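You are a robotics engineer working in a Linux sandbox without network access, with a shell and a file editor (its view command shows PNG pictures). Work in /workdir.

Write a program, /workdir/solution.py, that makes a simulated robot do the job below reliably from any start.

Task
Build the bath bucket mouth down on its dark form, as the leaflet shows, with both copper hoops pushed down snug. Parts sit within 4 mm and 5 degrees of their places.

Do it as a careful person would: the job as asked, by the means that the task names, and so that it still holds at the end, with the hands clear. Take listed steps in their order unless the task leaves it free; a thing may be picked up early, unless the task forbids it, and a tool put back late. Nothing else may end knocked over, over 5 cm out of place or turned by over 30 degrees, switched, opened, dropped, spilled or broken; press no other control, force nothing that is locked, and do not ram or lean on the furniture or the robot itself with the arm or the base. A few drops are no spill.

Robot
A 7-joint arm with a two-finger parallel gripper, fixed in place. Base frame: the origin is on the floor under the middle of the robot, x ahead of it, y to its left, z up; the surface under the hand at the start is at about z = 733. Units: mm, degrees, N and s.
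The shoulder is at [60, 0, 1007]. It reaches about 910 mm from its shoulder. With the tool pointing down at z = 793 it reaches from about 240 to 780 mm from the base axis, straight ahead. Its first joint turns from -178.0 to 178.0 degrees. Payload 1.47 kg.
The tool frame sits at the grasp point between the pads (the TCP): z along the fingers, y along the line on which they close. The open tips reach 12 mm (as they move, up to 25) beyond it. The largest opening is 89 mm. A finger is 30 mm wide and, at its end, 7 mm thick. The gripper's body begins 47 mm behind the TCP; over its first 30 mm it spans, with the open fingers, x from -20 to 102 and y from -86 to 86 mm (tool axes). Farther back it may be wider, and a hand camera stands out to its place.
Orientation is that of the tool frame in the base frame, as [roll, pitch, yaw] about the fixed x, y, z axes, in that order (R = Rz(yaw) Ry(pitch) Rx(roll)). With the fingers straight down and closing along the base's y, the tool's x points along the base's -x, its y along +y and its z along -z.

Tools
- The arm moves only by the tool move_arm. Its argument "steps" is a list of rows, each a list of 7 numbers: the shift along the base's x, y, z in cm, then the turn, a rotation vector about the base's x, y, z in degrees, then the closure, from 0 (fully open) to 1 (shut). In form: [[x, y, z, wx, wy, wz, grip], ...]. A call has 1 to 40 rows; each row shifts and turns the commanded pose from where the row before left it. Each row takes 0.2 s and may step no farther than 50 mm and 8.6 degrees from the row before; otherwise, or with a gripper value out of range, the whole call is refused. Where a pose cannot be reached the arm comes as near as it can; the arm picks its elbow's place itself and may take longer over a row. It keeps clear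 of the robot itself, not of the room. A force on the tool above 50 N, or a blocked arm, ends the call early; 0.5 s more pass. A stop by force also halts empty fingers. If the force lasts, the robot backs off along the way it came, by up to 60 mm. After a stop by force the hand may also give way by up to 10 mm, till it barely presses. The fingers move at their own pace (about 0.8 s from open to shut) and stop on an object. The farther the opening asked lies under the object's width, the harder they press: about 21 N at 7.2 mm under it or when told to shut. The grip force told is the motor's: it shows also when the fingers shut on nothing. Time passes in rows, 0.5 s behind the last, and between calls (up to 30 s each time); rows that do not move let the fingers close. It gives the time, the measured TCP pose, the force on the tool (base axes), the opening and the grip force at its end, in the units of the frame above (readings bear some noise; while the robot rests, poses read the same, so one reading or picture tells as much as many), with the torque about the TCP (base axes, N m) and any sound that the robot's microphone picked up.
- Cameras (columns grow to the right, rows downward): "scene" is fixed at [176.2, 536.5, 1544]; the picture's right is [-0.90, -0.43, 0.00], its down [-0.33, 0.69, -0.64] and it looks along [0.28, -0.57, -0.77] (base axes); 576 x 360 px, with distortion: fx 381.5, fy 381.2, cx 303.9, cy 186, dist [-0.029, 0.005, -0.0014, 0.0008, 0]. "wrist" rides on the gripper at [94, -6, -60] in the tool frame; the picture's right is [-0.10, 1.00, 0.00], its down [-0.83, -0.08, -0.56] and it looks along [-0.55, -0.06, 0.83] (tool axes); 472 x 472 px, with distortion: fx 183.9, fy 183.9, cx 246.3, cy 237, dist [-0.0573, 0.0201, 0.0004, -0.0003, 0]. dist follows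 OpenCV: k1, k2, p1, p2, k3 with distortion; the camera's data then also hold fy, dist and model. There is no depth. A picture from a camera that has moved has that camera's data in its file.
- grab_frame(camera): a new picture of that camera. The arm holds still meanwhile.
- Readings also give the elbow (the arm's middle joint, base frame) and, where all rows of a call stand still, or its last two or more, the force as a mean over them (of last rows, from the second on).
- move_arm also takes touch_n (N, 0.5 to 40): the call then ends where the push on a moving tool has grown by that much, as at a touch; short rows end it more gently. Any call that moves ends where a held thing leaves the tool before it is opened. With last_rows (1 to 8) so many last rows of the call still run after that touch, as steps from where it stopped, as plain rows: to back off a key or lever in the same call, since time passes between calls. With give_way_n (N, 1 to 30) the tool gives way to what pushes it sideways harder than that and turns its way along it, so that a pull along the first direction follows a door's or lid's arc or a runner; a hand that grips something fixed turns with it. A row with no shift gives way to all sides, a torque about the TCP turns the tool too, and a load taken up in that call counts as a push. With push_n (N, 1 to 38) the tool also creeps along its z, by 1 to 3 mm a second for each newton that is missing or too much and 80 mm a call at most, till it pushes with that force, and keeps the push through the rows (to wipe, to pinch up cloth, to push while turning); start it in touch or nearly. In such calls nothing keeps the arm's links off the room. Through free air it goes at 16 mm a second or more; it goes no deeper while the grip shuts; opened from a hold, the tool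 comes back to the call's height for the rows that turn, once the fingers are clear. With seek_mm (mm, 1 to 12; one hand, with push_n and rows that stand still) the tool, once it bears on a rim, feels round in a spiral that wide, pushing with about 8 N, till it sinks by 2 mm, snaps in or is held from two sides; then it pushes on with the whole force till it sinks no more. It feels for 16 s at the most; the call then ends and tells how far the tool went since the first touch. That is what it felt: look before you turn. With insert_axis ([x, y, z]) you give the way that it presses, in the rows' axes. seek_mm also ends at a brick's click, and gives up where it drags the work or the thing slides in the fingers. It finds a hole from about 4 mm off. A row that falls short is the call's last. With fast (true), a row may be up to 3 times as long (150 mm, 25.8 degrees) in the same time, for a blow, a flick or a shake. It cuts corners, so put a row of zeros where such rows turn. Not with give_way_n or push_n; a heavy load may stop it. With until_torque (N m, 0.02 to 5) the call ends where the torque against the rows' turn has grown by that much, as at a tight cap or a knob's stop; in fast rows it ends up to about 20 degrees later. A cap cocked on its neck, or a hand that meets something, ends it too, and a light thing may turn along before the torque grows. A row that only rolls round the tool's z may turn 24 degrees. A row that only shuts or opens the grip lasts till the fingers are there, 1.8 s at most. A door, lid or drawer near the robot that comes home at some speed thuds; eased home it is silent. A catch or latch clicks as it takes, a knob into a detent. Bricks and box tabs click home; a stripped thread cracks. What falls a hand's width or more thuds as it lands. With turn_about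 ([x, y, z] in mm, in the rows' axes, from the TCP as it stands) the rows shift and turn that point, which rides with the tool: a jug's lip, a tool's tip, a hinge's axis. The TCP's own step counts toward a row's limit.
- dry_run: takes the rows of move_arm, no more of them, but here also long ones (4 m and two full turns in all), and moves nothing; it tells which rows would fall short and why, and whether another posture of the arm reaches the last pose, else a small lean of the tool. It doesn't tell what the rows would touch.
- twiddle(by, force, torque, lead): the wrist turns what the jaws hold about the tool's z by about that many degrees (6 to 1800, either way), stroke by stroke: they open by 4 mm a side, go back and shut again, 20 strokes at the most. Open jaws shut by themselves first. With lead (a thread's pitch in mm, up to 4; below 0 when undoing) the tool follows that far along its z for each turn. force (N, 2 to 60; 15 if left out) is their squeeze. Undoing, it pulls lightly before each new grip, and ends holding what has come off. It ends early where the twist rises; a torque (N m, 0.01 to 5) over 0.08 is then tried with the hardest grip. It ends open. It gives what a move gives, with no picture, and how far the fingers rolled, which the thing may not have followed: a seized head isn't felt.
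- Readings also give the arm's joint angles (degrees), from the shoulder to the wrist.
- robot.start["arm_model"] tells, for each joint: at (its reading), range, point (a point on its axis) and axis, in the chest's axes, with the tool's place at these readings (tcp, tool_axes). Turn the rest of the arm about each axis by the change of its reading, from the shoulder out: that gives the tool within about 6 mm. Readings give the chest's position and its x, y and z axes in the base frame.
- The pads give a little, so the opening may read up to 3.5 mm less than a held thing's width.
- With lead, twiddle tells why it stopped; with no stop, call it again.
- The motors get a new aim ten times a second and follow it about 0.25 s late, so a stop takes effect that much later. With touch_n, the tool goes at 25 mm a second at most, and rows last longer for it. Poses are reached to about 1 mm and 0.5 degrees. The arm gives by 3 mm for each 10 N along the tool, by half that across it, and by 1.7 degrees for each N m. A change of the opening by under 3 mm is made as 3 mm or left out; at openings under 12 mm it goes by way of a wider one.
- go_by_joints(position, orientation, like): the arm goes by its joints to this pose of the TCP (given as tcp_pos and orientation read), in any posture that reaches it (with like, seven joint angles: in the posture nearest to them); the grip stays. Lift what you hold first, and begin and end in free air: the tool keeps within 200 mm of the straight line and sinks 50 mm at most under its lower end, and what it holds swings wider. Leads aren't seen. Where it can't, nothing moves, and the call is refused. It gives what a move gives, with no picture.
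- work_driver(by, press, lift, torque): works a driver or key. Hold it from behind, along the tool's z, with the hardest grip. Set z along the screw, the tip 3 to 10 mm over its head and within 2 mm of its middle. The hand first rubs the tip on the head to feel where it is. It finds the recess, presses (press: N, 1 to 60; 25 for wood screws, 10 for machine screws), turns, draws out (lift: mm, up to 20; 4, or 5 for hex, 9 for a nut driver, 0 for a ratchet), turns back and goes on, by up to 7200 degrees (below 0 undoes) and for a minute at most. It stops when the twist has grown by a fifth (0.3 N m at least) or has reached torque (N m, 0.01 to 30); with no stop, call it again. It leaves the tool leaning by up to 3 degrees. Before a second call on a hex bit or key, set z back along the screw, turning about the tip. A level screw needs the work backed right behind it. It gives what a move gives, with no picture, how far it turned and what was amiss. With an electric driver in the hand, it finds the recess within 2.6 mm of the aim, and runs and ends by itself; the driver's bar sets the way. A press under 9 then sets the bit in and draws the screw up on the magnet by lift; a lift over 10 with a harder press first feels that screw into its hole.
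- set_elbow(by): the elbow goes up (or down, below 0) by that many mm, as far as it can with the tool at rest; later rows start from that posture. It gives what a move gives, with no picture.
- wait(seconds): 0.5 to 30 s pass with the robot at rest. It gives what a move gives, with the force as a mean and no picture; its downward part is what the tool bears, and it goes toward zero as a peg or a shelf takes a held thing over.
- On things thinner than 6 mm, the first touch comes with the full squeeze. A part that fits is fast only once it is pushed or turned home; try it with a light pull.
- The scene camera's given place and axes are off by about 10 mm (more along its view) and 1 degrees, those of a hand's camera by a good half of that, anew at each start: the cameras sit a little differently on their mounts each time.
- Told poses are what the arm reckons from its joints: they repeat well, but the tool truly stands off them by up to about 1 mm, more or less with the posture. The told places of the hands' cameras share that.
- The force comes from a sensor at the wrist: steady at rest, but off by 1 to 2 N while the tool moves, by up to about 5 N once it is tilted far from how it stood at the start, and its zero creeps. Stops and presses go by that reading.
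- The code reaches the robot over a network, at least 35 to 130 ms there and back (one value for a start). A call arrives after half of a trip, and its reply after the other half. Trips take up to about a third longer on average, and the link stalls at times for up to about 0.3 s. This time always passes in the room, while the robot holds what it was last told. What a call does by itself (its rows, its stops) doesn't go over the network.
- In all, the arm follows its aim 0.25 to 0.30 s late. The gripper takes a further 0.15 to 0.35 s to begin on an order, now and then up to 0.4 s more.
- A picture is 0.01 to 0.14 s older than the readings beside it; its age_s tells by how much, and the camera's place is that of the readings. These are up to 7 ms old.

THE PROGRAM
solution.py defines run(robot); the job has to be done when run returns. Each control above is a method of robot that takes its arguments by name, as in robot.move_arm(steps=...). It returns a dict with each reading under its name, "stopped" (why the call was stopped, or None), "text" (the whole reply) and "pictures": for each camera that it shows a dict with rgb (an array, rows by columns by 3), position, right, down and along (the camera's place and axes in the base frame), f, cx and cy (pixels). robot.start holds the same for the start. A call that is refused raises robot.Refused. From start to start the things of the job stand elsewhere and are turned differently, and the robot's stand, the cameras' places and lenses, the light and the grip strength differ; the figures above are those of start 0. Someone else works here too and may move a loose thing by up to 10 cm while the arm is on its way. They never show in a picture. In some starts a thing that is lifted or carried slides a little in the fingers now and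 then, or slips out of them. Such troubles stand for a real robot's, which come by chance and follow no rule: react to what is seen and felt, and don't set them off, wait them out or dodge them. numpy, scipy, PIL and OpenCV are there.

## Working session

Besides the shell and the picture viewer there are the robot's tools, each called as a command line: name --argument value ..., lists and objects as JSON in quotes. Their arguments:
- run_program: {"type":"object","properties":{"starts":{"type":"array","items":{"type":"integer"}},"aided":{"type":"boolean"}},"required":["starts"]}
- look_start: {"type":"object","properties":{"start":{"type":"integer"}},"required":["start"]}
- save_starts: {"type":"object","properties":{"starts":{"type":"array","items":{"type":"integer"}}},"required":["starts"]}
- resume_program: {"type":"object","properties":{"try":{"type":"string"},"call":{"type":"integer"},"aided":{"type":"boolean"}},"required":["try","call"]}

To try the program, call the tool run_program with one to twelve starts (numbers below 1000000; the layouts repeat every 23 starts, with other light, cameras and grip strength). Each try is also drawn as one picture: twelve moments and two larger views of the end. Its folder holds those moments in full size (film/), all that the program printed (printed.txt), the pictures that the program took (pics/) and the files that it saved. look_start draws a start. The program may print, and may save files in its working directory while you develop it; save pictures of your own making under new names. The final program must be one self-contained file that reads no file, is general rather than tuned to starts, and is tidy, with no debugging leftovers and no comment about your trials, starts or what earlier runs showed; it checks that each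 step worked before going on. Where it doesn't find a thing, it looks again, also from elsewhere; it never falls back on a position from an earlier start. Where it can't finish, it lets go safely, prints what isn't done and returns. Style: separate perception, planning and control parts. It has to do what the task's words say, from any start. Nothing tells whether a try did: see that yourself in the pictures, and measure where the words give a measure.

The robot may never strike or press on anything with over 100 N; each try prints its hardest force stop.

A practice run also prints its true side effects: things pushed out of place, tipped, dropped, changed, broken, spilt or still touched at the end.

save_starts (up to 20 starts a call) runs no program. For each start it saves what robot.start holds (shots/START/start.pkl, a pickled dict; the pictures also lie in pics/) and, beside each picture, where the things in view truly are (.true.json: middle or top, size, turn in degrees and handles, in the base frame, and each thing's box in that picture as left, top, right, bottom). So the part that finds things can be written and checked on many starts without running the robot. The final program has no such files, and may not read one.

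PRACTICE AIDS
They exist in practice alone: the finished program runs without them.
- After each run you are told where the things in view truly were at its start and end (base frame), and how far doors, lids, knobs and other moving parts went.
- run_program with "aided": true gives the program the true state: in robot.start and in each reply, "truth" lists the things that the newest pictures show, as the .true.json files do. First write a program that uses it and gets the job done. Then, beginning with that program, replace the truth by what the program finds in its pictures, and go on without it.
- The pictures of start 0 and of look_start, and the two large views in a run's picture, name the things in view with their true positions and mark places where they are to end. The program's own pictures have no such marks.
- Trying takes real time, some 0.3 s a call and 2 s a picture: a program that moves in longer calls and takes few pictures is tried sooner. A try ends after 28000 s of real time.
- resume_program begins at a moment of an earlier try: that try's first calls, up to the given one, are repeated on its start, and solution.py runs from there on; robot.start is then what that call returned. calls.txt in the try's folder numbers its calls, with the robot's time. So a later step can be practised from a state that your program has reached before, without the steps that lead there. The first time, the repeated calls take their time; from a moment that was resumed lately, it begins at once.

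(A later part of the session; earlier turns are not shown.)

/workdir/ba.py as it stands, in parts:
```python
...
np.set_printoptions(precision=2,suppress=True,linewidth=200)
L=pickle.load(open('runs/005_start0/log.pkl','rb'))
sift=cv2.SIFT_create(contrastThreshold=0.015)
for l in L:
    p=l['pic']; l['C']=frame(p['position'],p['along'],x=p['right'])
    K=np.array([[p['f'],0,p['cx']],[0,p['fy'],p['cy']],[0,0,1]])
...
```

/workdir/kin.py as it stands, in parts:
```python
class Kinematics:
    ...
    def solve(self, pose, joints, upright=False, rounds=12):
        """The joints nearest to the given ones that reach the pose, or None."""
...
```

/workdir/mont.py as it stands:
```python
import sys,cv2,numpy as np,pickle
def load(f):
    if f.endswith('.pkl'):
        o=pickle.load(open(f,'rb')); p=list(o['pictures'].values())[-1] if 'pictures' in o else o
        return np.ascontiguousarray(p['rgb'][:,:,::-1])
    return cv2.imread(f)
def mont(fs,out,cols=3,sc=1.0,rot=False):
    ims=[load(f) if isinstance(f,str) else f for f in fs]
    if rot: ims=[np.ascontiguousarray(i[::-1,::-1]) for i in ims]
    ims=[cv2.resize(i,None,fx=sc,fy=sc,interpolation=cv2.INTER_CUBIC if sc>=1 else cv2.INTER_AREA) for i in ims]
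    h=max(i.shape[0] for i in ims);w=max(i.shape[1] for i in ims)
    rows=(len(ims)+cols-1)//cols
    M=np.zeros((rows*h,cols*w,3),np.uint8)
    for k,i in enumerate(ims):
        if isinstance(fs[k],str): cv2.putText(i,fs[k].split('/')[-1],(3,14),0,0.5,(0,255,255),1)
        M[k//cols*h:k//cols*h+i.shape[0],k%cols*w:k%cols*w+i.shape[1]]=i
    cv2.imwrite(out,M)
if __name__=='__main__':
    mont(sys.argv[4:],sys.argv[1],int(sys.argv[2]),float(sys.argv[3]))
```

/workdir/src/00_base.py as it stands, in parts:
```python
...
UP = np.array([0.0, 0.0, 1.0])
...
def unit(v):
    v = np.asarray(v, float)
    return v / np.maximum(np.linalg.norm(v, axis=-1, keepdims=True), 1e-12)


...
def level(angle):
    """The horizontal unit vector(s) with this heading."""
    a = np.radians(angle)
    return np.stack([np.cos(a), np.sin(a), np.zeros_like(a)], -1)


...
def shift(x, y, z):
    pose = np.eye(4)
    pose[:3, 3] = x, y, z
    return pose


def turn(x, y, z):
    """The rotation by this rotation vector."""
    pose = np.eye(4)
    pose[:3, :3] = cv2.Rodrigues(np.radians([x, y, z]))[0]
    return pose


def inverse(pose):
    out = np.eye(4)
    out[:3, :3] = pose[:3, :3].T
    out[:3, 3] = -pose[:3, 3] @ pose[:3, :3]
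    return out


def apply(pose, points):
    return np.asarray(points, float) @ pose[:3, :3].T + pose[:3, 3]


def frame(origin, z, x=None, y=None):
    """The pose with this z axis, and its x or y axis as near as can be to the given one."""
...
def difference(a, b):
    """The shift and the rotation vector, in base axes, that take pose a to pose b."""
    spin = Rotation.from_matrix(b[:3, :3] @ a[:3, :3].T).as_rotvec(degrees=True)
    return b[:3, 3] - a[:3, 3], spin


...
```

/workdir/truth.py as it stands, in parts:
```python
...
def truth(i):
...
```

View /workdir/v/a.png

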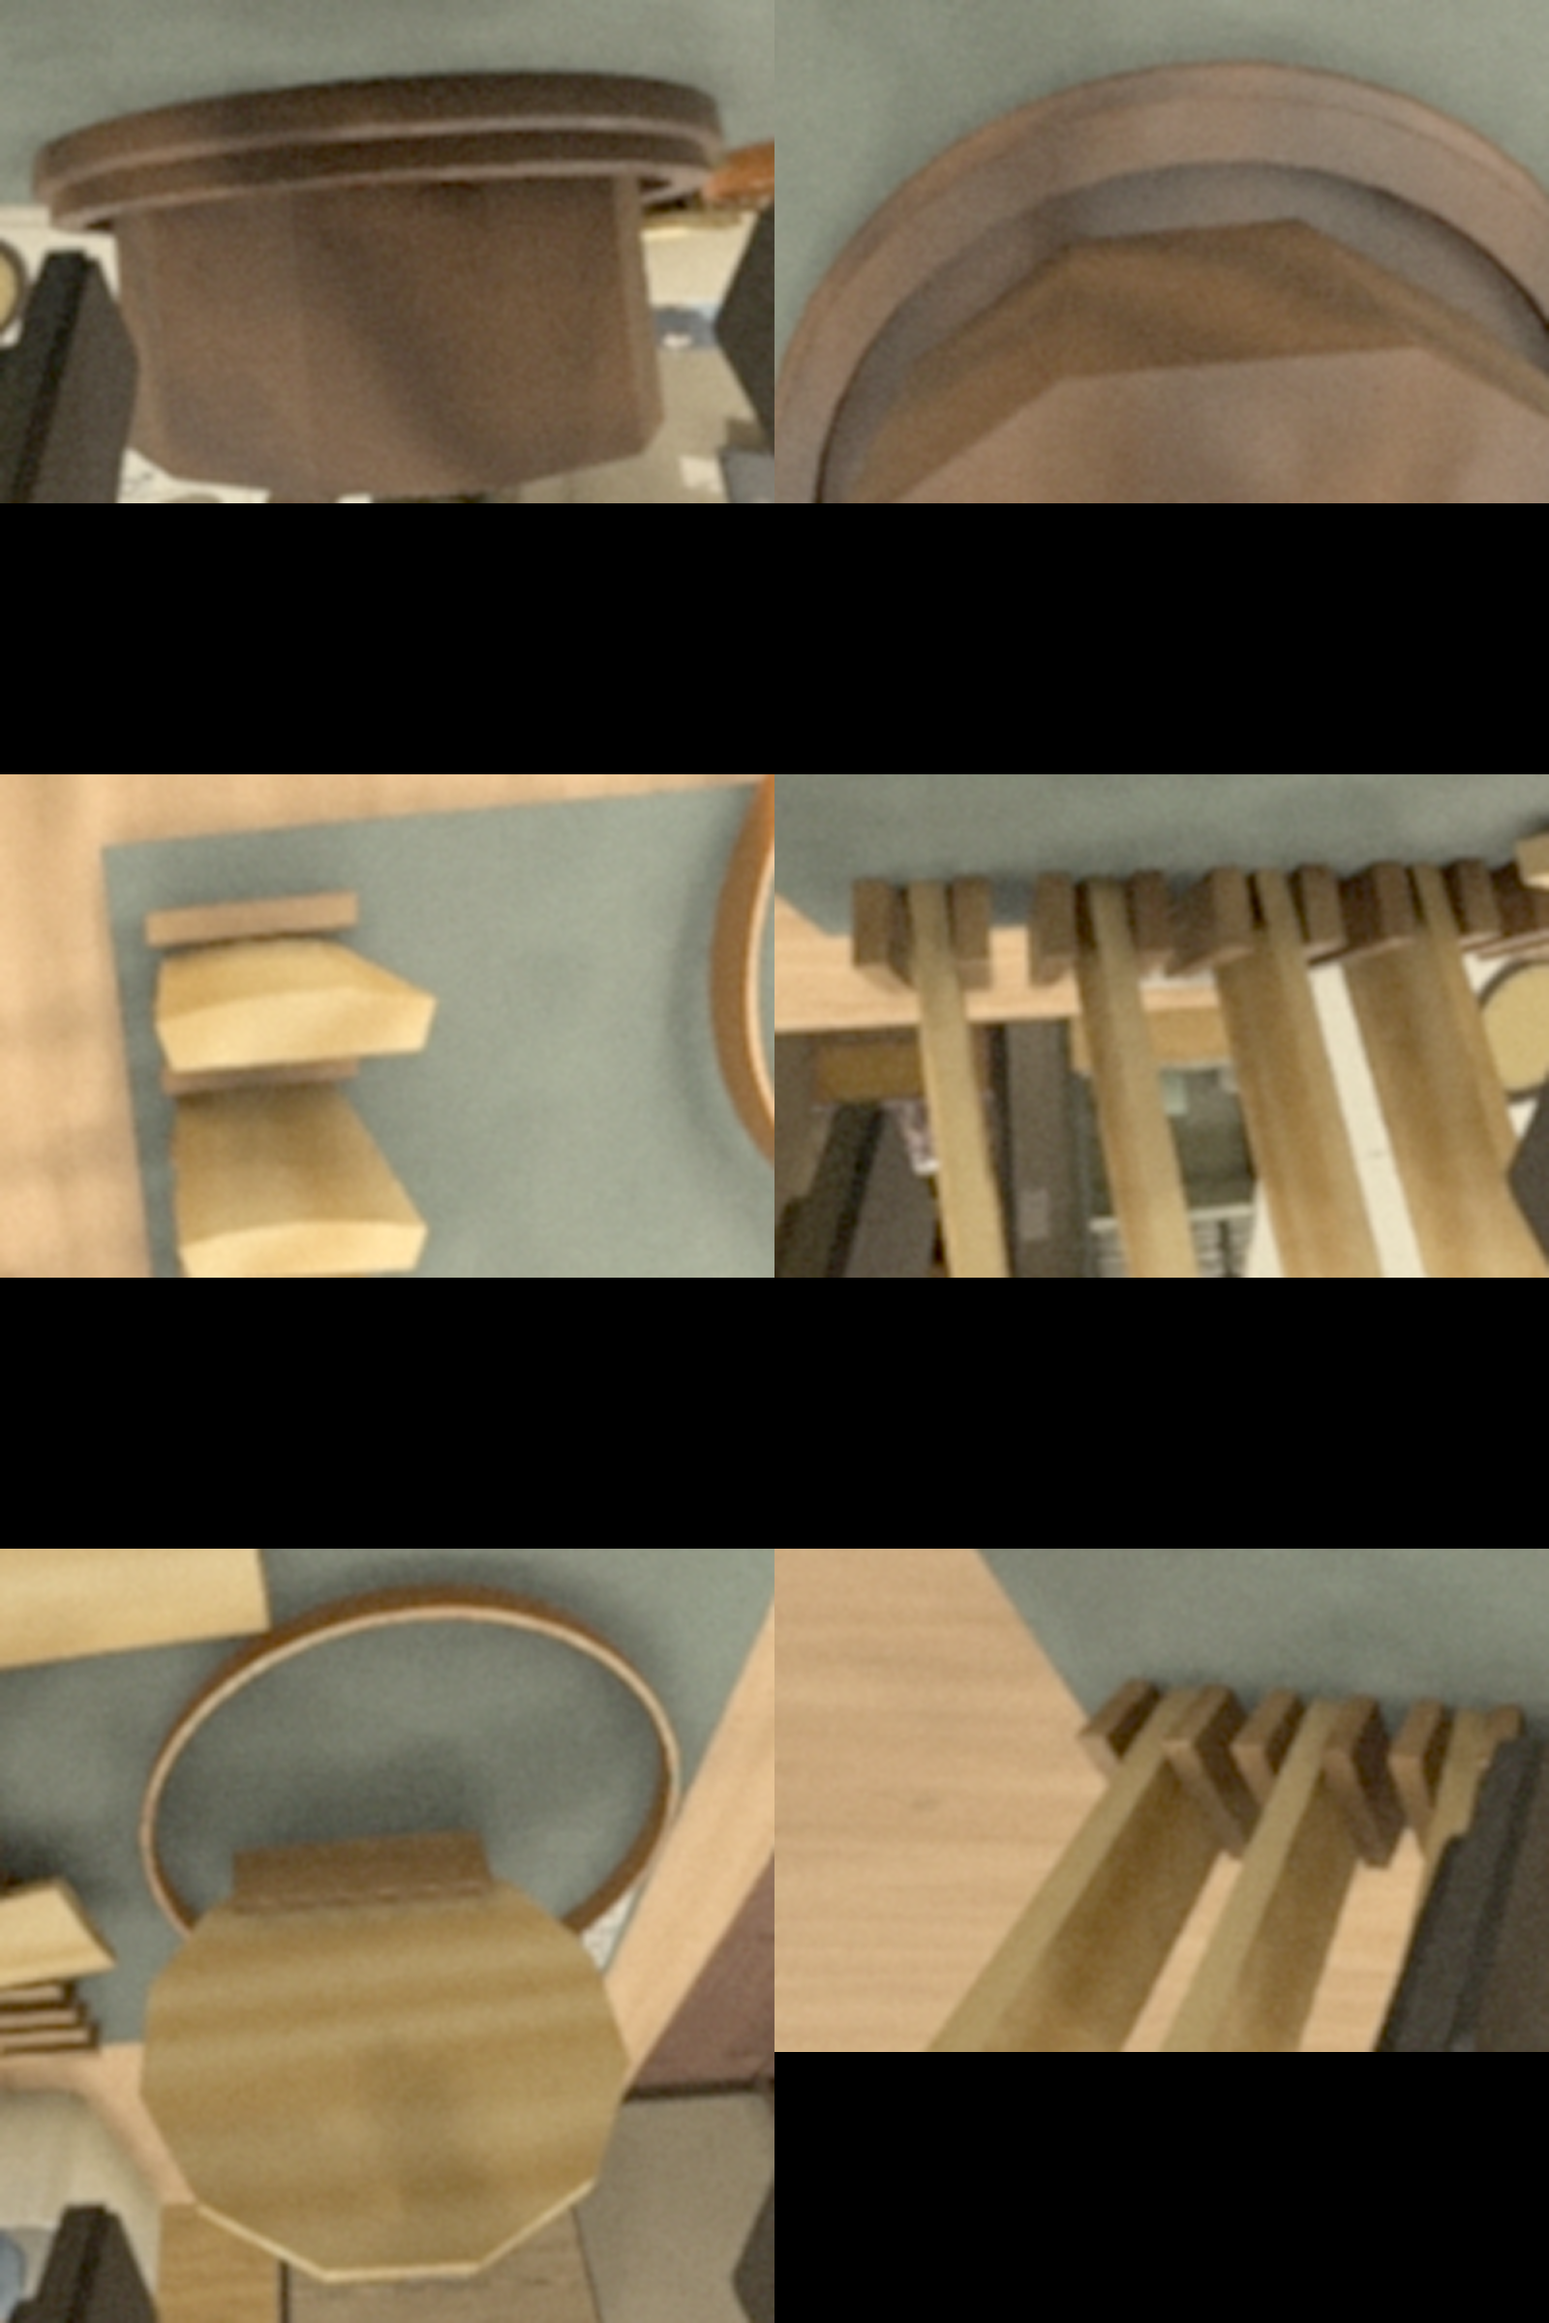

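```bash
cd /workdir
cat > src/10_shapes.py <<'EOF'
class Hull:
    """A convex body."""

    def __init__(self, corners):
        self.corners = np.asarray(corners, float)
        self.planes = np.unique(np.round(ConvexHull(self.corners).equations, 4), axis=0)
        self.centre = (self.corners.min(0) + self.corners.max(0)) / 2
        self.radius = np.linalg.norm(self.corners - self.centre, axis=1).max()

    def distance(self, points):
        """How far each point is outside, at the least; below 0 inside."""
        return (points @ self.planes[:, :3].T + self.planes[:, 3]).max(-1)

    def hides(self, eye, points, margin):
        """Whether the body, grown by the margin, lies between the eye and each point."""
        start = self.planes[:, :3] @ eye + self.planes[:, 3] - margin
        slope = (points - eye) @ self.planes[:, :3].T + 1e-9
        cross = -start / slope
        return np.where(slope < 0, cross, 0).max(1, initial=0) < np.where(slope > 0, cross, 1).min(1, initial=1)


class Shape:
    """Convex bodies, and points along their edges.

    An edge point is four vectors: its place, the stretch of edge that it stands for, and the
    normals of the two faces that meet there.
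    """

    def __init__(self, hulls, edges):
        self.hulls, self.edges = hulls, edges
        self.corners = np.vstack([hull.corners for hull in hulls])
        self.centre = (self.corners.min(0) + self.corners.max(0)) / 2
        self.radius = np.linalg.norm(self.corners - self.centre, axis=1).max()

    def __add__(self, other):
        return Shape(self.hulls + other.hulls, np.concatenate([self.edges, other.edges]))


def loft_edges(lower, upper, spacing):
    """The edge points of the body between two like polygons that run counter-clockwise."""
    sides = unit(np.cross(np.roll(lower, -1, 0) - lower, upper - lower))
    lid = unit(np.cross(upper[1] - upper[0], upper[-1] - upper[0]))
    lid *= np.sign(lid @ (upper[0] - lower[0]))
    edges = []
    for k in range(len(lower)):
        for a, b, face in ((lower[k - 1], lower[k], -lid), (upper[k - 1], upper[k], lid),
                           (lower[k], upper[k], sides[k])):
            count = max(1, round(np.linalg.norm(b - a) / spacing))
            edges += [(a + (b - a) * (i + 0.5) / count, (b - a) / count, sides[k - 1], face)
                      for i in range(count)]
    return np.array(edges)


def loft(lower, upper, spacing=4.0):
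    return Shape([Hull(np.vstack([lower, upper]))], loft_edges(lower, upper, spacing))


def box(xs, ys, zs, spacing=4.0):
    lower, upper = (np.array([(xs[0], ys[0], z), (xs[1], ys[0], z), (xs[1], ys[1], z),
                              (xs[0], ys[1], z)], float) for z in zs)
    return loft(lower, upper, spacing)


def circle(radius, z, count=120):
    return radius * level(np.arange(count) * 360 / count) + z * UP


def dodecagon(apothem, z):
    return apothem / np.cos(np.radians(15)) * level(15 + 30 * np.arange(12)) + z * UP


def ring(inner, outer, zs):
    """A ring with these (lower, upper) radii and heights."""
    inside, outside = ([circle(r, z) for r, z in zip(radii, zs)] for radii in (inner, outer))
    edges = [loft_edges(*outside, 20), loft_edges(inside[0][::-1], inside[1][::-1], 20)]
    hulls = [Hull([rim[i] for rim in inside + outside for i in (k - 5, k)]) for k in range(0, 120, 5)]
    return Shape(hulls, np.concatenate(edges))


class Thing:
    """A shape at a pose."""

    def __init__(self, shape, pose):
        self.shape, self.pose = shape, pose

    @property
    def centre(self):
        return apply(self.pose, self.shape.centre)

    @property
    def corners(self):
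        return apply(self.pose, self.shape.corners)

    def distance(self, points, limit=30.0):
        """How far each point is from the thing, up to the limit."""
        out = np.full(len(points), limit)
        near = np.flatnonzero(((points - self.centre) ** 2).sum(1) < (self.shape.radius + limit) ** 2)
        if len(near):
            local = apply(inverse(self.pose), points[near])
            inside = ((local > self.shape.corners.min(0) - limit)
                      & (local < self.shape.corners.max(0) + limit)).all(1)
            if inside.any():
                gaps = [hull.distance(local[inside]) for hull in self.shape.hulls]
                out[near[inside]] = np.min(gaps, 0, initial=limit)
        return out

    def hides(self, eye, points, margin=0.0):
        """Whether the thing lies between the eye and each point."""
        out = np.zeros(len(points), bool)
        back = inverse(self.pose)
        eye, points = apply(back, eye), apply(back, points)
        rays = unit(points - eye)
        for hull in self.shape.hulls:
            towards = hull.centre - eye
            near = towards @ towards - (rays @ towards) ** 2 < (hull.radius + margin) ** 2
            if near.any():
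                out[near] |= hull.hides(eye, points[near], margin)
        return out


EOF
cat > view.py <<'EOF'
def fingertip(gap):
    """How far the tips reach beyond the TCP at this opening."""
    return float(np.sqrt(55.0 ** 2 - (gap / 2 - 9) ** 2) - 30)


def hand_boxes(gap):
    """The gripper at this opening, as (x, y, z) ranges in the tool's frame."""
    tip, pad = fingertip(gap), gap / 2
    finger = [((-15, 15), (pad, pad + 7), (tip - 12, tip)),
              ((-16, 16), (pad, pad + 13), (tip - 42, tip - 12)),
              ((-16, 16), (pad * 0.7, pad + 20), (tip - 56, tip - 42)),
              ((-16, 16), (pad * 0.4, pad + 33), (tip - 64, tip - 56)),
              ((-16, 16), (0, 52 + 0.78 * pad), (-85, tip - 64))]
    mirrored = [(xs, (-ys[1], -ys[0]), zs) for xs, ys, zs in finger]
    return finger + mirrored + [((-28, 28), (-51, 51), (-82, -46)), ((-60, 38), (-51, 51), (-175, -82))]


class View:
    """A picture with its camera; `mount` is shared by all pictures of that camera."""

    def __init__(self, picture, tool, mount, gap):
        self.rgb, self.tool, self.mount, self.gap = picture["rgb"], tool, mount, gap
        self.focal = np.array([picture["f"], picture["fy"]])
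        self.middle = np.array([picture["cx"], picture["cy"]])
        self.lens = np.array(picture["dist"], float)
        self.size = np.array(self.rgb.shape[1::-1])
        opponents = np.float32([[0.33, 0.34, 0.33], [1, -1, 0], [0.4, 0.4, -0.8]])
        self.colour = cv2.GaussianBlur(self.rgb.astype(np.float32) @ opponents.T, (0, 0), 0.6)
        self.free = np.ones(self.rgb.shape[:2], np.uint8)
        for ranges in hand_boxes(gap):
            corners = apply(tool, list(itertools.product(*ranges)))
            cv2.fillConvexPoly(self.free, cv2.convexHull(np.int32(self.project(corners))), 0)
        self.free = cv2.erode(self.free, np.ones((13, 13), np.uint8), borderValue=0)

    @property
    def pose(self):
        return self.tool @ self.mount

    def project(self, points):
        local = apply(inverse(self.pose), points)
        depth = np.maximum(local[..., 2], 0.4 * np.hypot(local[..., 0], local[..., 1]) + 1e-6)
        x, y = local[..., 0] / depth, local[..., 1] / depth
        k1, k2, p1, p2, k3 = self.lens
        r = x * x + y * y
        capped = np.minimum(r, 1.2 * ((self.size / 2 / self.focal) ** 2).sum())
        gain = 1 + capped * (k1 + capped * (k2 + capped * k3))
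        return self.middle + self.focal * np.stack([x * gain + 2 * p1 * x * y + p2 * (r + 2 * x * x),
                                                    y * gain + 2 * p2 * x * y + p1 * (r + 2 * y * y)], -1)

    def rays(self, pixels):
        plain = (np.reshape(pixels, (-1, 1, 2)) - self.middle) / self.focal
        plain = cv2.undistortPointsIter(plain, np.eye(3), self.lens, None, None, (3, 30, 1e-6))[:, 0]
        return unit(np.c_[plain, np.ones(len(plain))]) @ self.pose[:3, :3].T

    def shows(self, pixels):
        at = np.clip(np.round(pixels), 0, self.size - 1).astype(int)
        return self.free[at[..., 1], at[..., 0]] > 0


def sample(image, pixels):
    return cv2.remap(image, pixels.astype(np.float32), None, cv2.INTER_LINEAR, borderMode=cv2.BORDER_REPLICATE)


def visible_edges(view, thing, others):
    """The numbers of the thing's edge points that the view should show."""
    eye = view.pose[:3, 3]
    places, _, first, second = thing.shape.edges.transpose(1, 0, 2)
    sight = unit(apply(inverse(thing.pose), eye) - places)
    a, b = (sight * first).sum(1), (sight * second).sum(1)
    crease = ((first * second).sum(1) < 0.7) & (np.minimum(a, b) > 0.15)
    chosen = np.flatnonzero((a * b < 0) | crease)
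    points = apply(thing.pose, places[chosen] + 3 * sight[chosen])
    keep = view.shows(view.project(points))
    for other in others:
        if keep.any():
            keep[keep] = ~other.hides(eye, points[keep])
    return chosen[keep]


def edge_offsets(view, points, stretches, reach):
    """Looks across edges for steps in colour.

    Gives how each point's image moves across its edge as the point moves (pixels per mm), and the
    offsets (pixels) and strengths of the three strongest steps within reach.
    """
    pixels = view.project(points[:, None] + np.vstack([np.zeros(3), 0.1 * np.eye(3)]))
    motion = (pixels[:, 1:] - pixels[:, :1]) * 10
    along = np.einsum("nk,nkj->nj", stretches, motion)
    across = unit(along[:, ::-1] * [1, -1])
    steps = np.arange(-reach - 1.5, reach + 1.6, 0.5)
    line = pixels[:, :1] + steps[:, None] * across[:, None]
    profile = sum(sample(view.colour, line + share * along[:, None]) for share in (-0.33, 0, 0.33)) / 3
    slope = np.linalg.norm(profile[:, 4:] - profile[:, :-4], axis=2) / 2
    before, here, after = slope[:, :-2], slope[:, 1:-1], slope[:, 2:]
    strength = here * ((here >= before) & (here > after))
    offset = steps[3:-3] + 0.25 * (after - before) / np.maximum(2 * here - before - after, 1e-3) * (strength > 0)
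    best = np.argsort(-strength, axis=1)[:, :3]
    return (np.einsum("nkj,nj->nk", motion, across), np.take_along_axis(offset, best, 1),
            np.take_along_axis(strength, best, 1), np.linalg.norm(along, axis=1))
EOF
cat > geo.py <<'EOF'
for f in ['src/00_base.py','src/10_shapes.py','view.py']: exec(open(f).read())
import pickle,sys
from mont import mont
from truth import truth
np.set_printoptions(precision=2,suppress=True,linewidth=200)
S=[]
for i in range(23):
    t={x['name']:x['size'] for x in truth(i)}
    if 'bucket form' in t: S.append(t['bucket form'][1:]+t['bucket stave']+t['bucket bottom'][1:]+t['large copper hoop'][1:]+t['small copper hoop'][1:])
S=np.array(S)
from scipy.optimize import least_squares
def r(x):
    e=np.outer(x[10:],np.r_[x[:4],100,x[4:10]])-S; return (np.sign(e)*np.maximum(np.abs(e)-.47,0)*20+e).ravel()
m=S.mean(0); x=least_squares(r,np.r_[m[:4],m[5:],np.ones(len(S))]).x; print(x[:10],x[10:]*100)
EOF
python3 geo.py
```

```text
[224.79  84.81  19.04  48.58 154.18   9.49 191.42  15.15 182.96  15.15] [ 98.79 101.02 101.41  96.99 104.17  99.14  97.88  98.79 104.99  97.53 103.8  104.29 103.29 100.45  99.14  97.88 102.87  96.93 104.99 101.27 103.56]
```

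```bash
cd /workdir; cat > geo.py <<'EOF'
for f in ['src/00_base.py','src/10_shapes.py','view.py']: exec(open(f).read())
import pickle,sys,os
from mont import mont
np.set_printoptions(precision=2,suppress=True,linewidth=200)
L=pickle.load(open('runs/005_start0/log.pkl','rb'))
L=[l for k,l in enumerate(L) if k not in (23,39)]
ms=[inverse(l['pose'])@frame(l['pic']['position'],l['pic']['along'],x=l['pic']['right']) for l in L]
m=np.mean(ms,0); told=frame(m[:3,3],m[:3,2],x=m[:3,0]); mount=told@shift(-4,-4,6.5)@turn(0.05,-.2,.3)
V=[View(l['pic'],l['pose'].copy(),mount,l['gap']) for l in L]
s=.9879
P=dict(fx=423,fy=-126,fz=741,yaw=-2.2,top=77.5,foot=84,H=84.8,plate=10,R=112.4,ri=97,ro=107,rh=17,
 mx0=-170,mx1=140,my0=-385,my1=385,mz=8,
 rx=102.5,ry=-163,ra=0,pitch=38,slot=13,wall=6,wl=27,wh=20,lx=106,ly=161,la=0,
 a0=84,a1=75.3,R0=94,R1=85.3,sh=100,half=15,
 bx=-56,by=263,ba0=77.1,ba1=76.3,bt=9.5,bw=48,bh=24,bs=5.5,bo=13,
 hi0=89,hi1=87.7,ho0=91.5,ho1=90.2,hh=15.1,Hd=4.23,Hx=-73,Hy=249)
poses={'s1':shift(25,-193,5)@turn(0,0,173)@turn(0,95,0),'s2':shift(18,137,5)@turn(0,-85,0),'hoop':shift(-115,-354,6)@turn(4,-2,0)}
for k in range(2,6): poses[f'u{k}']=shift(102.5,-163-38*k,50)@turn(0,0,-90)@turn(0,2,0)
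for n in poses:
    for k in range(6): P[f'{n}_{k}']=0
if os.path.exists('geo.pkl'):
    Q,m,tools=pickle.load(open('geo.pkl','rb')); P.update(Q); mount[:]=m
    for v,t in zip(V,tools): v.tool=t
for a in sys.argv[2:]: P[a.split('=')[0]]=float(a.split('=')[1])
def stave(p):
    def sec(a,R,z):
        h=p['half']
        return s*(np.vstack([[a,-a*np.tan(np.radians(h)),0],R*level(np.linspace(-h,h,7)),[a,a*np.tan(np.radians(h)),0]])+[-84.6,0,z])
    return loft(sec(p['a0'],p['R0'],-p['sh']/2),sec(p['a1'],p['R1'],p['sh']/2))
from functools import lru_cache
@lru_cache(20)
def ring_(a,b,c): return ring(np.multiply(a,s),np.multiply(b,s),np.multiply(c,s))
@lru_cache(200)
def box_(a,b,c,sp=4): return box(np.multiply(a,s),np.multiply(b,s),np.multiply(c,s),sp)
@lru_cache(20)
def plate_(R,h): return loft(circle(R*s,0),circle(R*s,h*s),20)
@lru_cache(20)
def dod_(a,z,b,h): return loft(dodecagon(a,z)*s,dodecagon(b,h)*s)
def scene(p):
    M=shift(p['fx'],p['fy'],p['fz'])@turn(0,0,p['yaw'])
    def at(T): T=T.copy(); T[:3,3]*=s; return M@T
    def po(n): return at(poses[n]@shift(*[p[f'{n}_{k}'] for k in range(3)])@turn(*[p[f'{n}_{k}'] for k in range(3,6)]))
    T=[Thing(dod_(p['foot'],p['plate'],p['top'],p['H']),M),Thing(plate_(p['R'],p['plate']),M),Thing(ring_((p['ri'],)*2,(p['ro'],)*2,(p['plate'],p['rh'])),M)]
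    T.append(Thing(box_((p['mx0'],p['mx1']),(p['my0'],p['my1']),(-p['mz'],0),10),M))
    for x,y,a,d in ((p['rx'],p['ry'],p['ra'],-1),(p['lx'],p['ly'],p['la'],1)):
        for k in range(6):
            for e in (-1,1):
                T.append(Thing(box_((-p['wl'],p['wl']),(-p['wall']/2,p['wall']/2),(0,p['wh'])),at(shift(x,y,0)@turn(0,0,a)@shift(0,d*k*p['pitch']+e*(p['slot']+p['wall'])/2,0))))
    st=stave(p)
    for n in poses:
        if n!='hoop': T.append(Thing(st,po(n)))
    T.append(Thing(ring_((p['hi0'],p['hi1']),(p['ho0'],p['ho1']),(-p['hh']/2,p['hh']/2)),po('hoop')))
    d=p['Hd']; T.append(Thing(ring_((p['hi0']+d,p['hi1']+d),(p['ho0']+d,p['ho1']+d),(0,p['hh'])),at(shift(p['Hx'],p['Hy'],0))))
    T.append(Thing(dod_(p['ba0'],-p['bt']/2,p['ba1'],p['bt']/2),at(shift(p['bx'],p['by'],77.1)@turn(90,0,0))))
    for ys in ((p['bs'],p['bo']),(-p['bo'],-p['bs'])): T.append(Thing(box_((-p['bw'],p['bw']),ys,(0,p['bh'])),at(shift(p['bx'],p['by'],0))))
    return T
def step(reach,sig,free):
    T=scene(P); X=np.vstack([apply(t.pose,t.shape.edges[:,0]) for t in T]); o=np.cumsum([0]+[len(t.shape.edges) for t in T])
    D=[]
    for k in P:
        for h in (1e-3,-1e-3):
            Y=np.vstack([apply(t.pose,t.shape.edges[:,0]) for t in scene({**P,k:P[k]+h})])
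            if len(Y)==len(X): D.append((Y-X)/h); break
    D=np.array(D,np.float32); Tn=np.vstack([t.shape.edges[:,1]@t.pose[:3,:3].T for t in T])
    n=len(P); N=n+6+6*len(V); rows=[]
    for vi,v in enumerate(V):
        idx=np.concatenate([o[i]+visible_edges(v,t,[]) for i,t in enumerate(T)])
        eye=v.pose[:3,3]
        for t in T: idx=idx[~t.hides(eye,X[idx]+3*unit(eye-X[idx]))]
        v.idx=idx; v.X=X[idx]
        g,off,st,ln=edge_offsets(v,X[idx],Tn[idx],reach)
        J=np.zeros((len(idx),N),np.float32); J[:,:n]=np.einsum('pnk,nk->np',D[:,idx],g)
        R=v.pose[:3,:3]; Jc=np.c_[-g@R,-np.cross(X[idx]-eye,g)@R*np.pi/180]
        J[:,n:n+6]=Jc; J[:,n+6+6*vi:n+12+6*vi]=Jc
        rows.append((J,off,st,np.minimum(ln,4)/4))
    J,off,st,ln=[np.concatenate(a) for a in zip(*rows)]
    x=np.zeros(N)
    pri=np.r_[np.ones(n+6)*3,np.tile([1,1,1,25,25,25],len(V))*(10 if free else 1e6)]
    x0=np.zeros(N)
    for vi,(v,l) in enumerate(zip(V,L)): x0[n+6+6*vi:n+12+6*vi]=np.r_[difference(np.eye(4),inverse(v.pose)@l['pose']@mount)]
    for sg in [sig*2,sig*1.5,sig,sig,sig,sig]:
        r=off-(J@x)[:,None]; w=np.minimum(st,15)**1.5*(st>2)*np.exp(-r**2/2/sg**2); w/=w.sum(1,keepdims=True)+5; w*=ln[:,None]
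        W=w.sum(1).astype(np.float32); x=np.linalg.solve((J.T*W)@J+np.diag(pri),J.T@(w*off).sum(1)+pri*x0)
    for k,d in zip(P,x): P[k]+=float(d)
    for vi,v in enumerate(V): e=x[n+6+6*vi:n+12+6*vi]; v.tool=v.pose@shift(*e[:3])@turn(*e[3:])@inverse(mount)
    mount[:]=mount@shift(*x[n:n+3])@turn(*x[n+3:n+6])
    print('rms',np.sqrt((w*r**2).sum()/w.sum()),w.sum()/ln.sum(),difference(np.eye(4),inverse(told)@mount),x0[n+6:].reshape(-1,6).std(0))
for a in eval(sys.argv[1]): step(*a)
print({k:round(v,2) for k,v in P.items() if '_' not in k}); print({n:np.array([P[f'{n}_{k}'] for k in range(6)]) for n in poses})
pickle.dump((P,mount,[v.tool for v in V]),open('geo.pkl','wb'))
def c(k,x,y,w=200,h=130):
    im=cv2.resize((255*(V[k].rgb[y:y+h,x:x+w,::-1]/255.)**0.6).astype(np.uint8),None,fx=4,fy=4,interpolation=cv2.INTER_CUBIC)
    for p in (V[k].project(V[k].X)-[x,y]+.5)*4-.5: cv2.circle(im,tuple(np.int32(np.round(p))),1,(0,255,0),-1)
    return im
mont([c(16,175,235),c(17,160,85),c(27,200,105),c(26,170,215),c(34,170,130),c(22,170,200)],'v/a.png',2,1)
EOF
time python3 geo.py "[(6,2,0),(5,1.5,0),(4,1,0),(3,.8,0)]"
```

```text
rms 1.534384670318912 0.7682128938171177 (array([-4.62, -4.33,  7.85]), array([ 0.12, -0.02,  0.22])) [0. 0. 0. 0. 0. 0.]
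rms 1.134974174938939 0.7780255257738397 (array([-4.57, -4.59,  8.17]), array([ 0.08, -0.03,  0.21])) [0. 0. 0. 0. 0. 0.]
rms 0.7898288309894469 0.731136088350489 (array([-4.62, -4.72,  8.35]), array([ 0.08, -0.03,  0.21])) [0. 0. 0. 0. 0. 0.]
rms 0.6413019579780268 0.699677279525098 (array([-4.65, -4.64,  8.27]), array([ 0.09, -0.03,  0.2 ])) [0. 0. 0. 0. 0. 0.]
{'fx': 422.59, 'fy': -126.6, 'fz': 740.44, 'yaw': -2.46, 'top': 78.33, 'foot': 84.42, 'H': 84.63, 'plate': 10.2, 'R': 112.13, 'ri': 96.49, 'ro': 110.99, 'rh': 20.1, 'mx0': -180.86, 'mx1': 142.66, 'my0': -389.97, 'my1': 390.56, 'mz': 1.02, 'rx': 104.71, 'ry': -162.84, 'ra': -0.11, 'pitch': 38.02, 'slot': 20.96, 'wall': -0.12, 'wl': 26.26, 'wh': 18.62, 'lx': 104.69, 'ly': 162.83, 'la': -0.15, 'a0': 83.61, 'a1': 74.85, 'R0': 93.91, 'R1': 85.37, 'sh': 99.96, 'half': 14.93, 'bx': -57.0, 'by': 261.92, 'ba0': 77.19, 'ba1': 76.94, 'bt': 9.85, 'bw': 47.35, 'bh': 27.06, 'bs': 4.25, 'bo': 12.98, 'hi0': 89.64, 'hi1': 89.27, 'ho0': 89.35, 'ho1': 89.25, 'hh': 15.28, 'Hd': 3.46, 'Hx': -74.32, 'Hy': 248.49}
{'s1': array([ 0.87, -0.86, -2.82,  8.3 , -0.54,  2.51]), 's2': array([ 0.74, -0.  ,  1.58,  0.76, -0.09,  0.27]), 'hoop': array([ 1.83,  1.2 ,  0.65, -0.04, -0.2 , -0.09]), 'u2': array([-1.02,  1.92, -0.06, -0.03, -3.72,  0.24]), 'u3': array([-0.99,  2.2 , -0.17, -0.2 , -3.79,  0.01]), 'u4': array([-0.71,  2.25, -0.14, -0.21, -3.72, -0.18]), 'u5': array([-0.83,  2.19, -0.09, -0.26, -3.45,  0.16])}
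real	0m9.096s
user	0m11.657s
sys	0m1.036s
```

View /workdir/v/a.png

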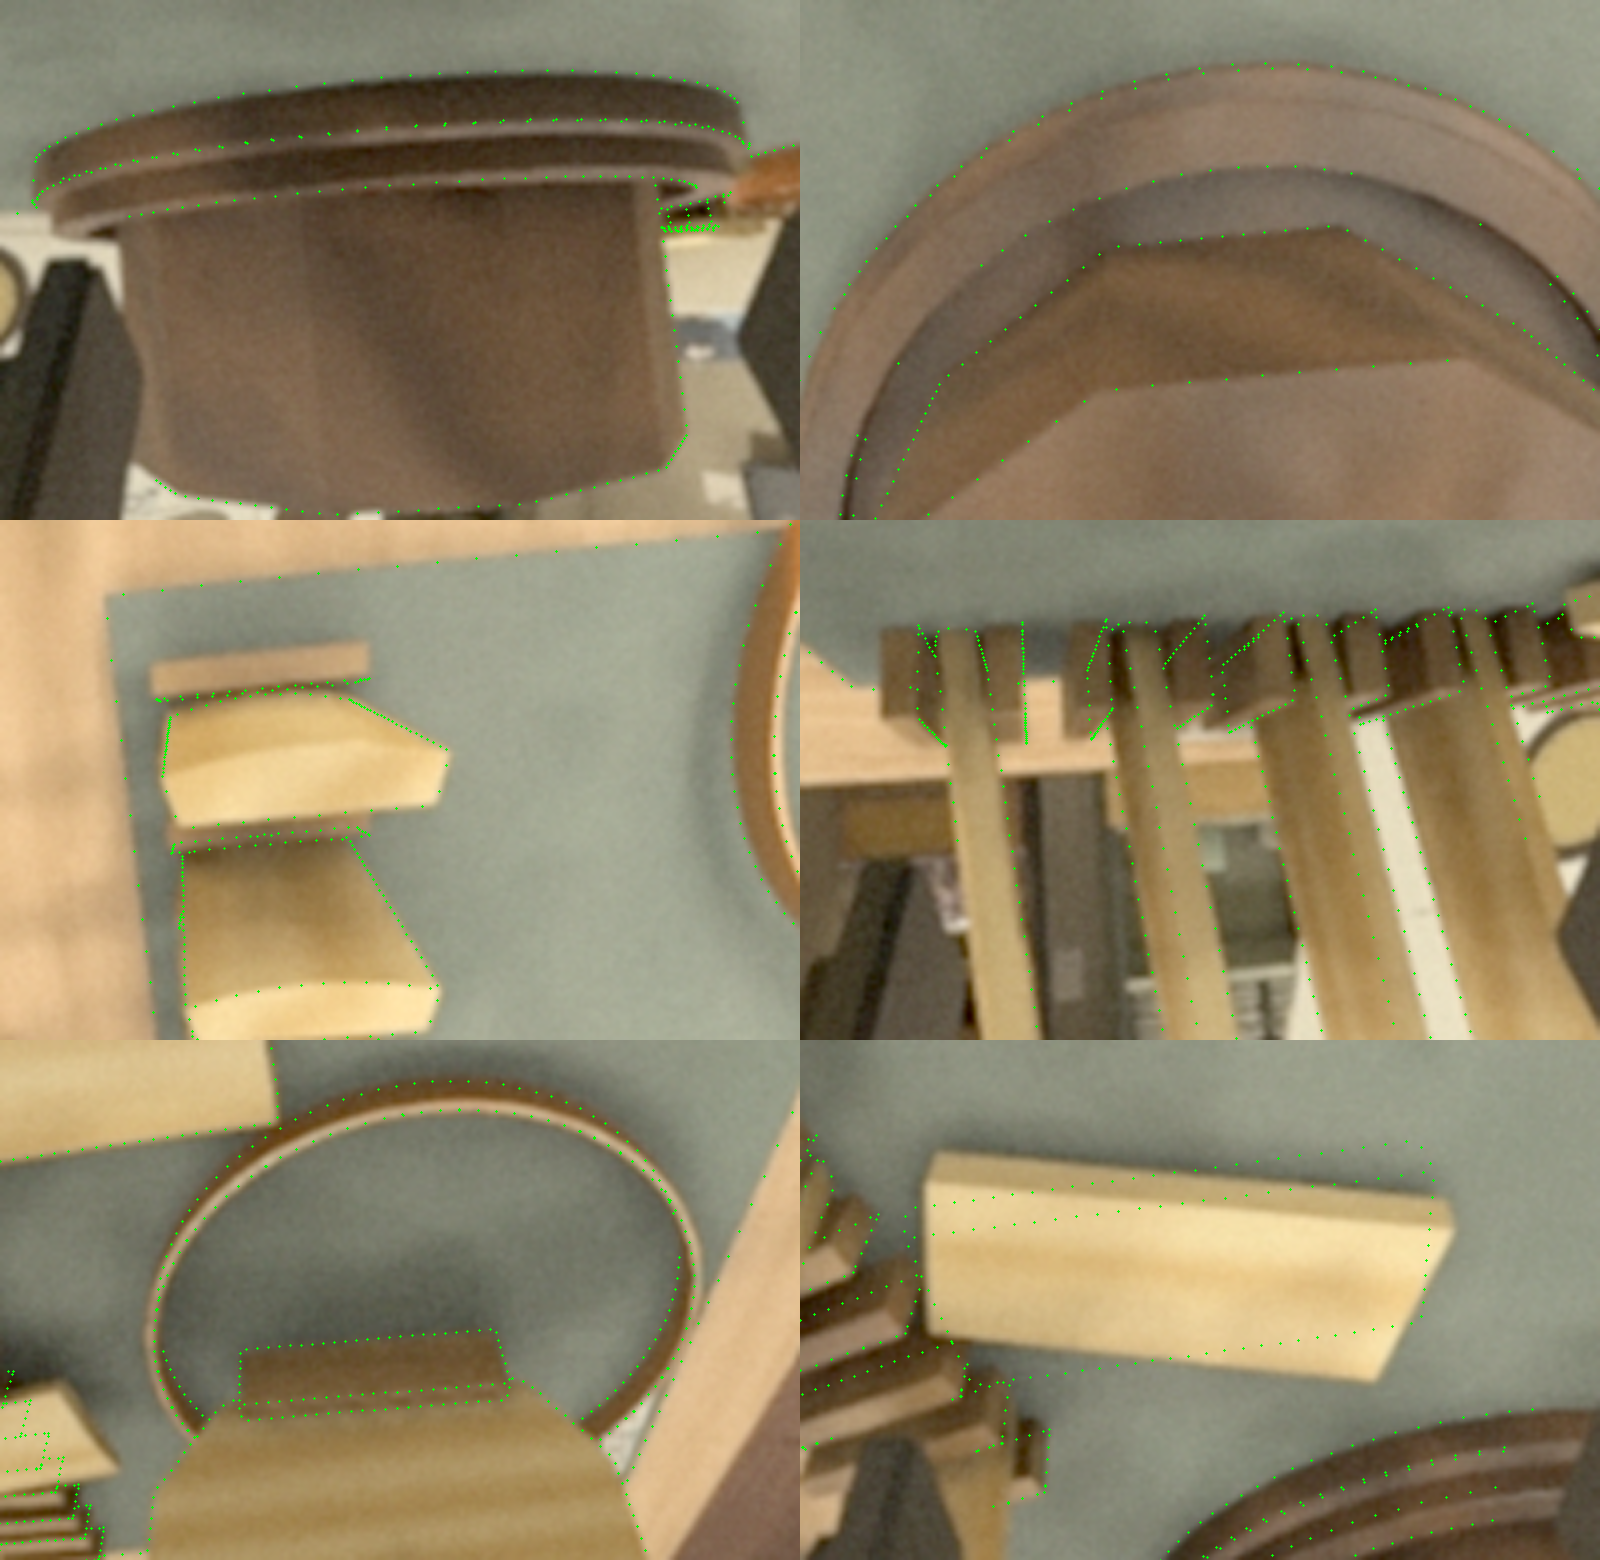

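```bash
cd /workdir; python3 geo.py "[(4,.7,0),(3,.5,0),(3,.5,1),(2,.4,1),(2,.4,1),(2,.4,1)]" wall=6.5 slot=15 mz=8 ro=106.5 hi0=89.3 hi1=88.1 ho0=91.5 ho1=90.3 Hd=4.23 s1_3=16 s1_5=0 s1_0=0 s1_1=0 s1_2=0 bs=6 bt=9.5 ba1=77.1
```

```text
rms 0.6123486563567164 0.6589469305578138 (array([-4.68, -4.6 ,  8.22]), array([ 0.1 , -0.03,  0.21])) [0. 0. 0. 0. 0. 0.]
rms 0.43568599335175495 0.6425478481347902 (array([-4.72, -4.63,  8.19]), array([ 0.09, -0.02,  0.2 ])) [0. 0. 0. 0. 0. 0.]
rms 0.3954283802555132 0.6598524980650282 (array([-4.45, -4.49,  8.13]), array([ 0.09, -0.08,  0.2 ])) [0. 0. 0. 0. 0. 0.]
rms 0.340146606627172 0.6261249147934365 (array([-4.45, -4.47,  8.14]), array([ 0.1 , -0.08,  0.19])) [0.18 0.15 0.2  0.03 0.03 0.04]
rms 0.34009827536882936 0.6255189077188482 (array([-4.46, -4.47,  8.14]), array([ 0.1 , -0.08,  0.19])) [0.18 0.15 0.2  0.03 0.03 0.04]
rms 0.3401977003533667 0.6256071284803627 (array([-4.46, -4.47,  8.13]), array([ 0.1 , -0.08,  0.19])) [0.18 0.15 0.2  0.03 0.03 0.04]
{'fx': 422.62, 'fy': -126.56, 'fz': 740.71, 'yaw': -2.48, 'top': 78.27, 'foot': 84.55, 'H': 84.52, 'plate': 11.48, 'R': 112.08, 'ri': 96.38, 'ro': 106.6, 'rh': 20.02, 'mx0': -180.67, 'mx1': 142.51, 'my0': -389.67, 'my1': 390.51, 'mz': 8.63, 'rx': 104.66, 'ry': -162.91, 'ra': -0.11, 'pitch': 38.08, 'slot': 20.87, 'wall': -0.03, 'wl': 26.08, 'wh': 18.55, 'lx': 104.57, 'ly': 162.84, 'la': 0.06, 'a0': 82.53, 'a1': 75.71, 'R0': 92.98, 'R1': 86.07, 'sh': 100.37, 'half': 14.92, 'bx': -57.03, 'by': 261.78, 'ba0': 77.2, 'ba1': 76.88, 'bt': 9.73, 'bw': 47.27, 'bh': 26.78, 'bs': 3.83, 'bo': 12.74, 'hi0': 89.12, 'hi1': 88.15, 'ho0': 89.96, 'ho1': 91.19, 'hh': 15.04, 'Hd': 4.33, 'Hx': -74.19, 'Hy': 248.22}
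{'s1': array([ 0.21, -0.21, -2.21, 23.35, -1.57,  3.83]), 's2': array([ 0.61,  0.09,  1.66,  0.78, -1.09,  0.1 ]), 'hoop': array([ 1.3 ,  0.39,  0.54,  0.01, -0.42, -0.18]), 'u2': array([-0.81,  2.14, -0.26, -0.1 , -4.84,  0.17]), 'u3': array([-0.74,  2.25, -0.32, -0.11, -4.96, -0.02]), 'u4': array([-0.59,  2.17, -0.11, -0.04, -5.01, -0.13]), 'u5': array([-0.7 ,  2.08, -0.14,  0.08, -4.95, -0.02])}
```

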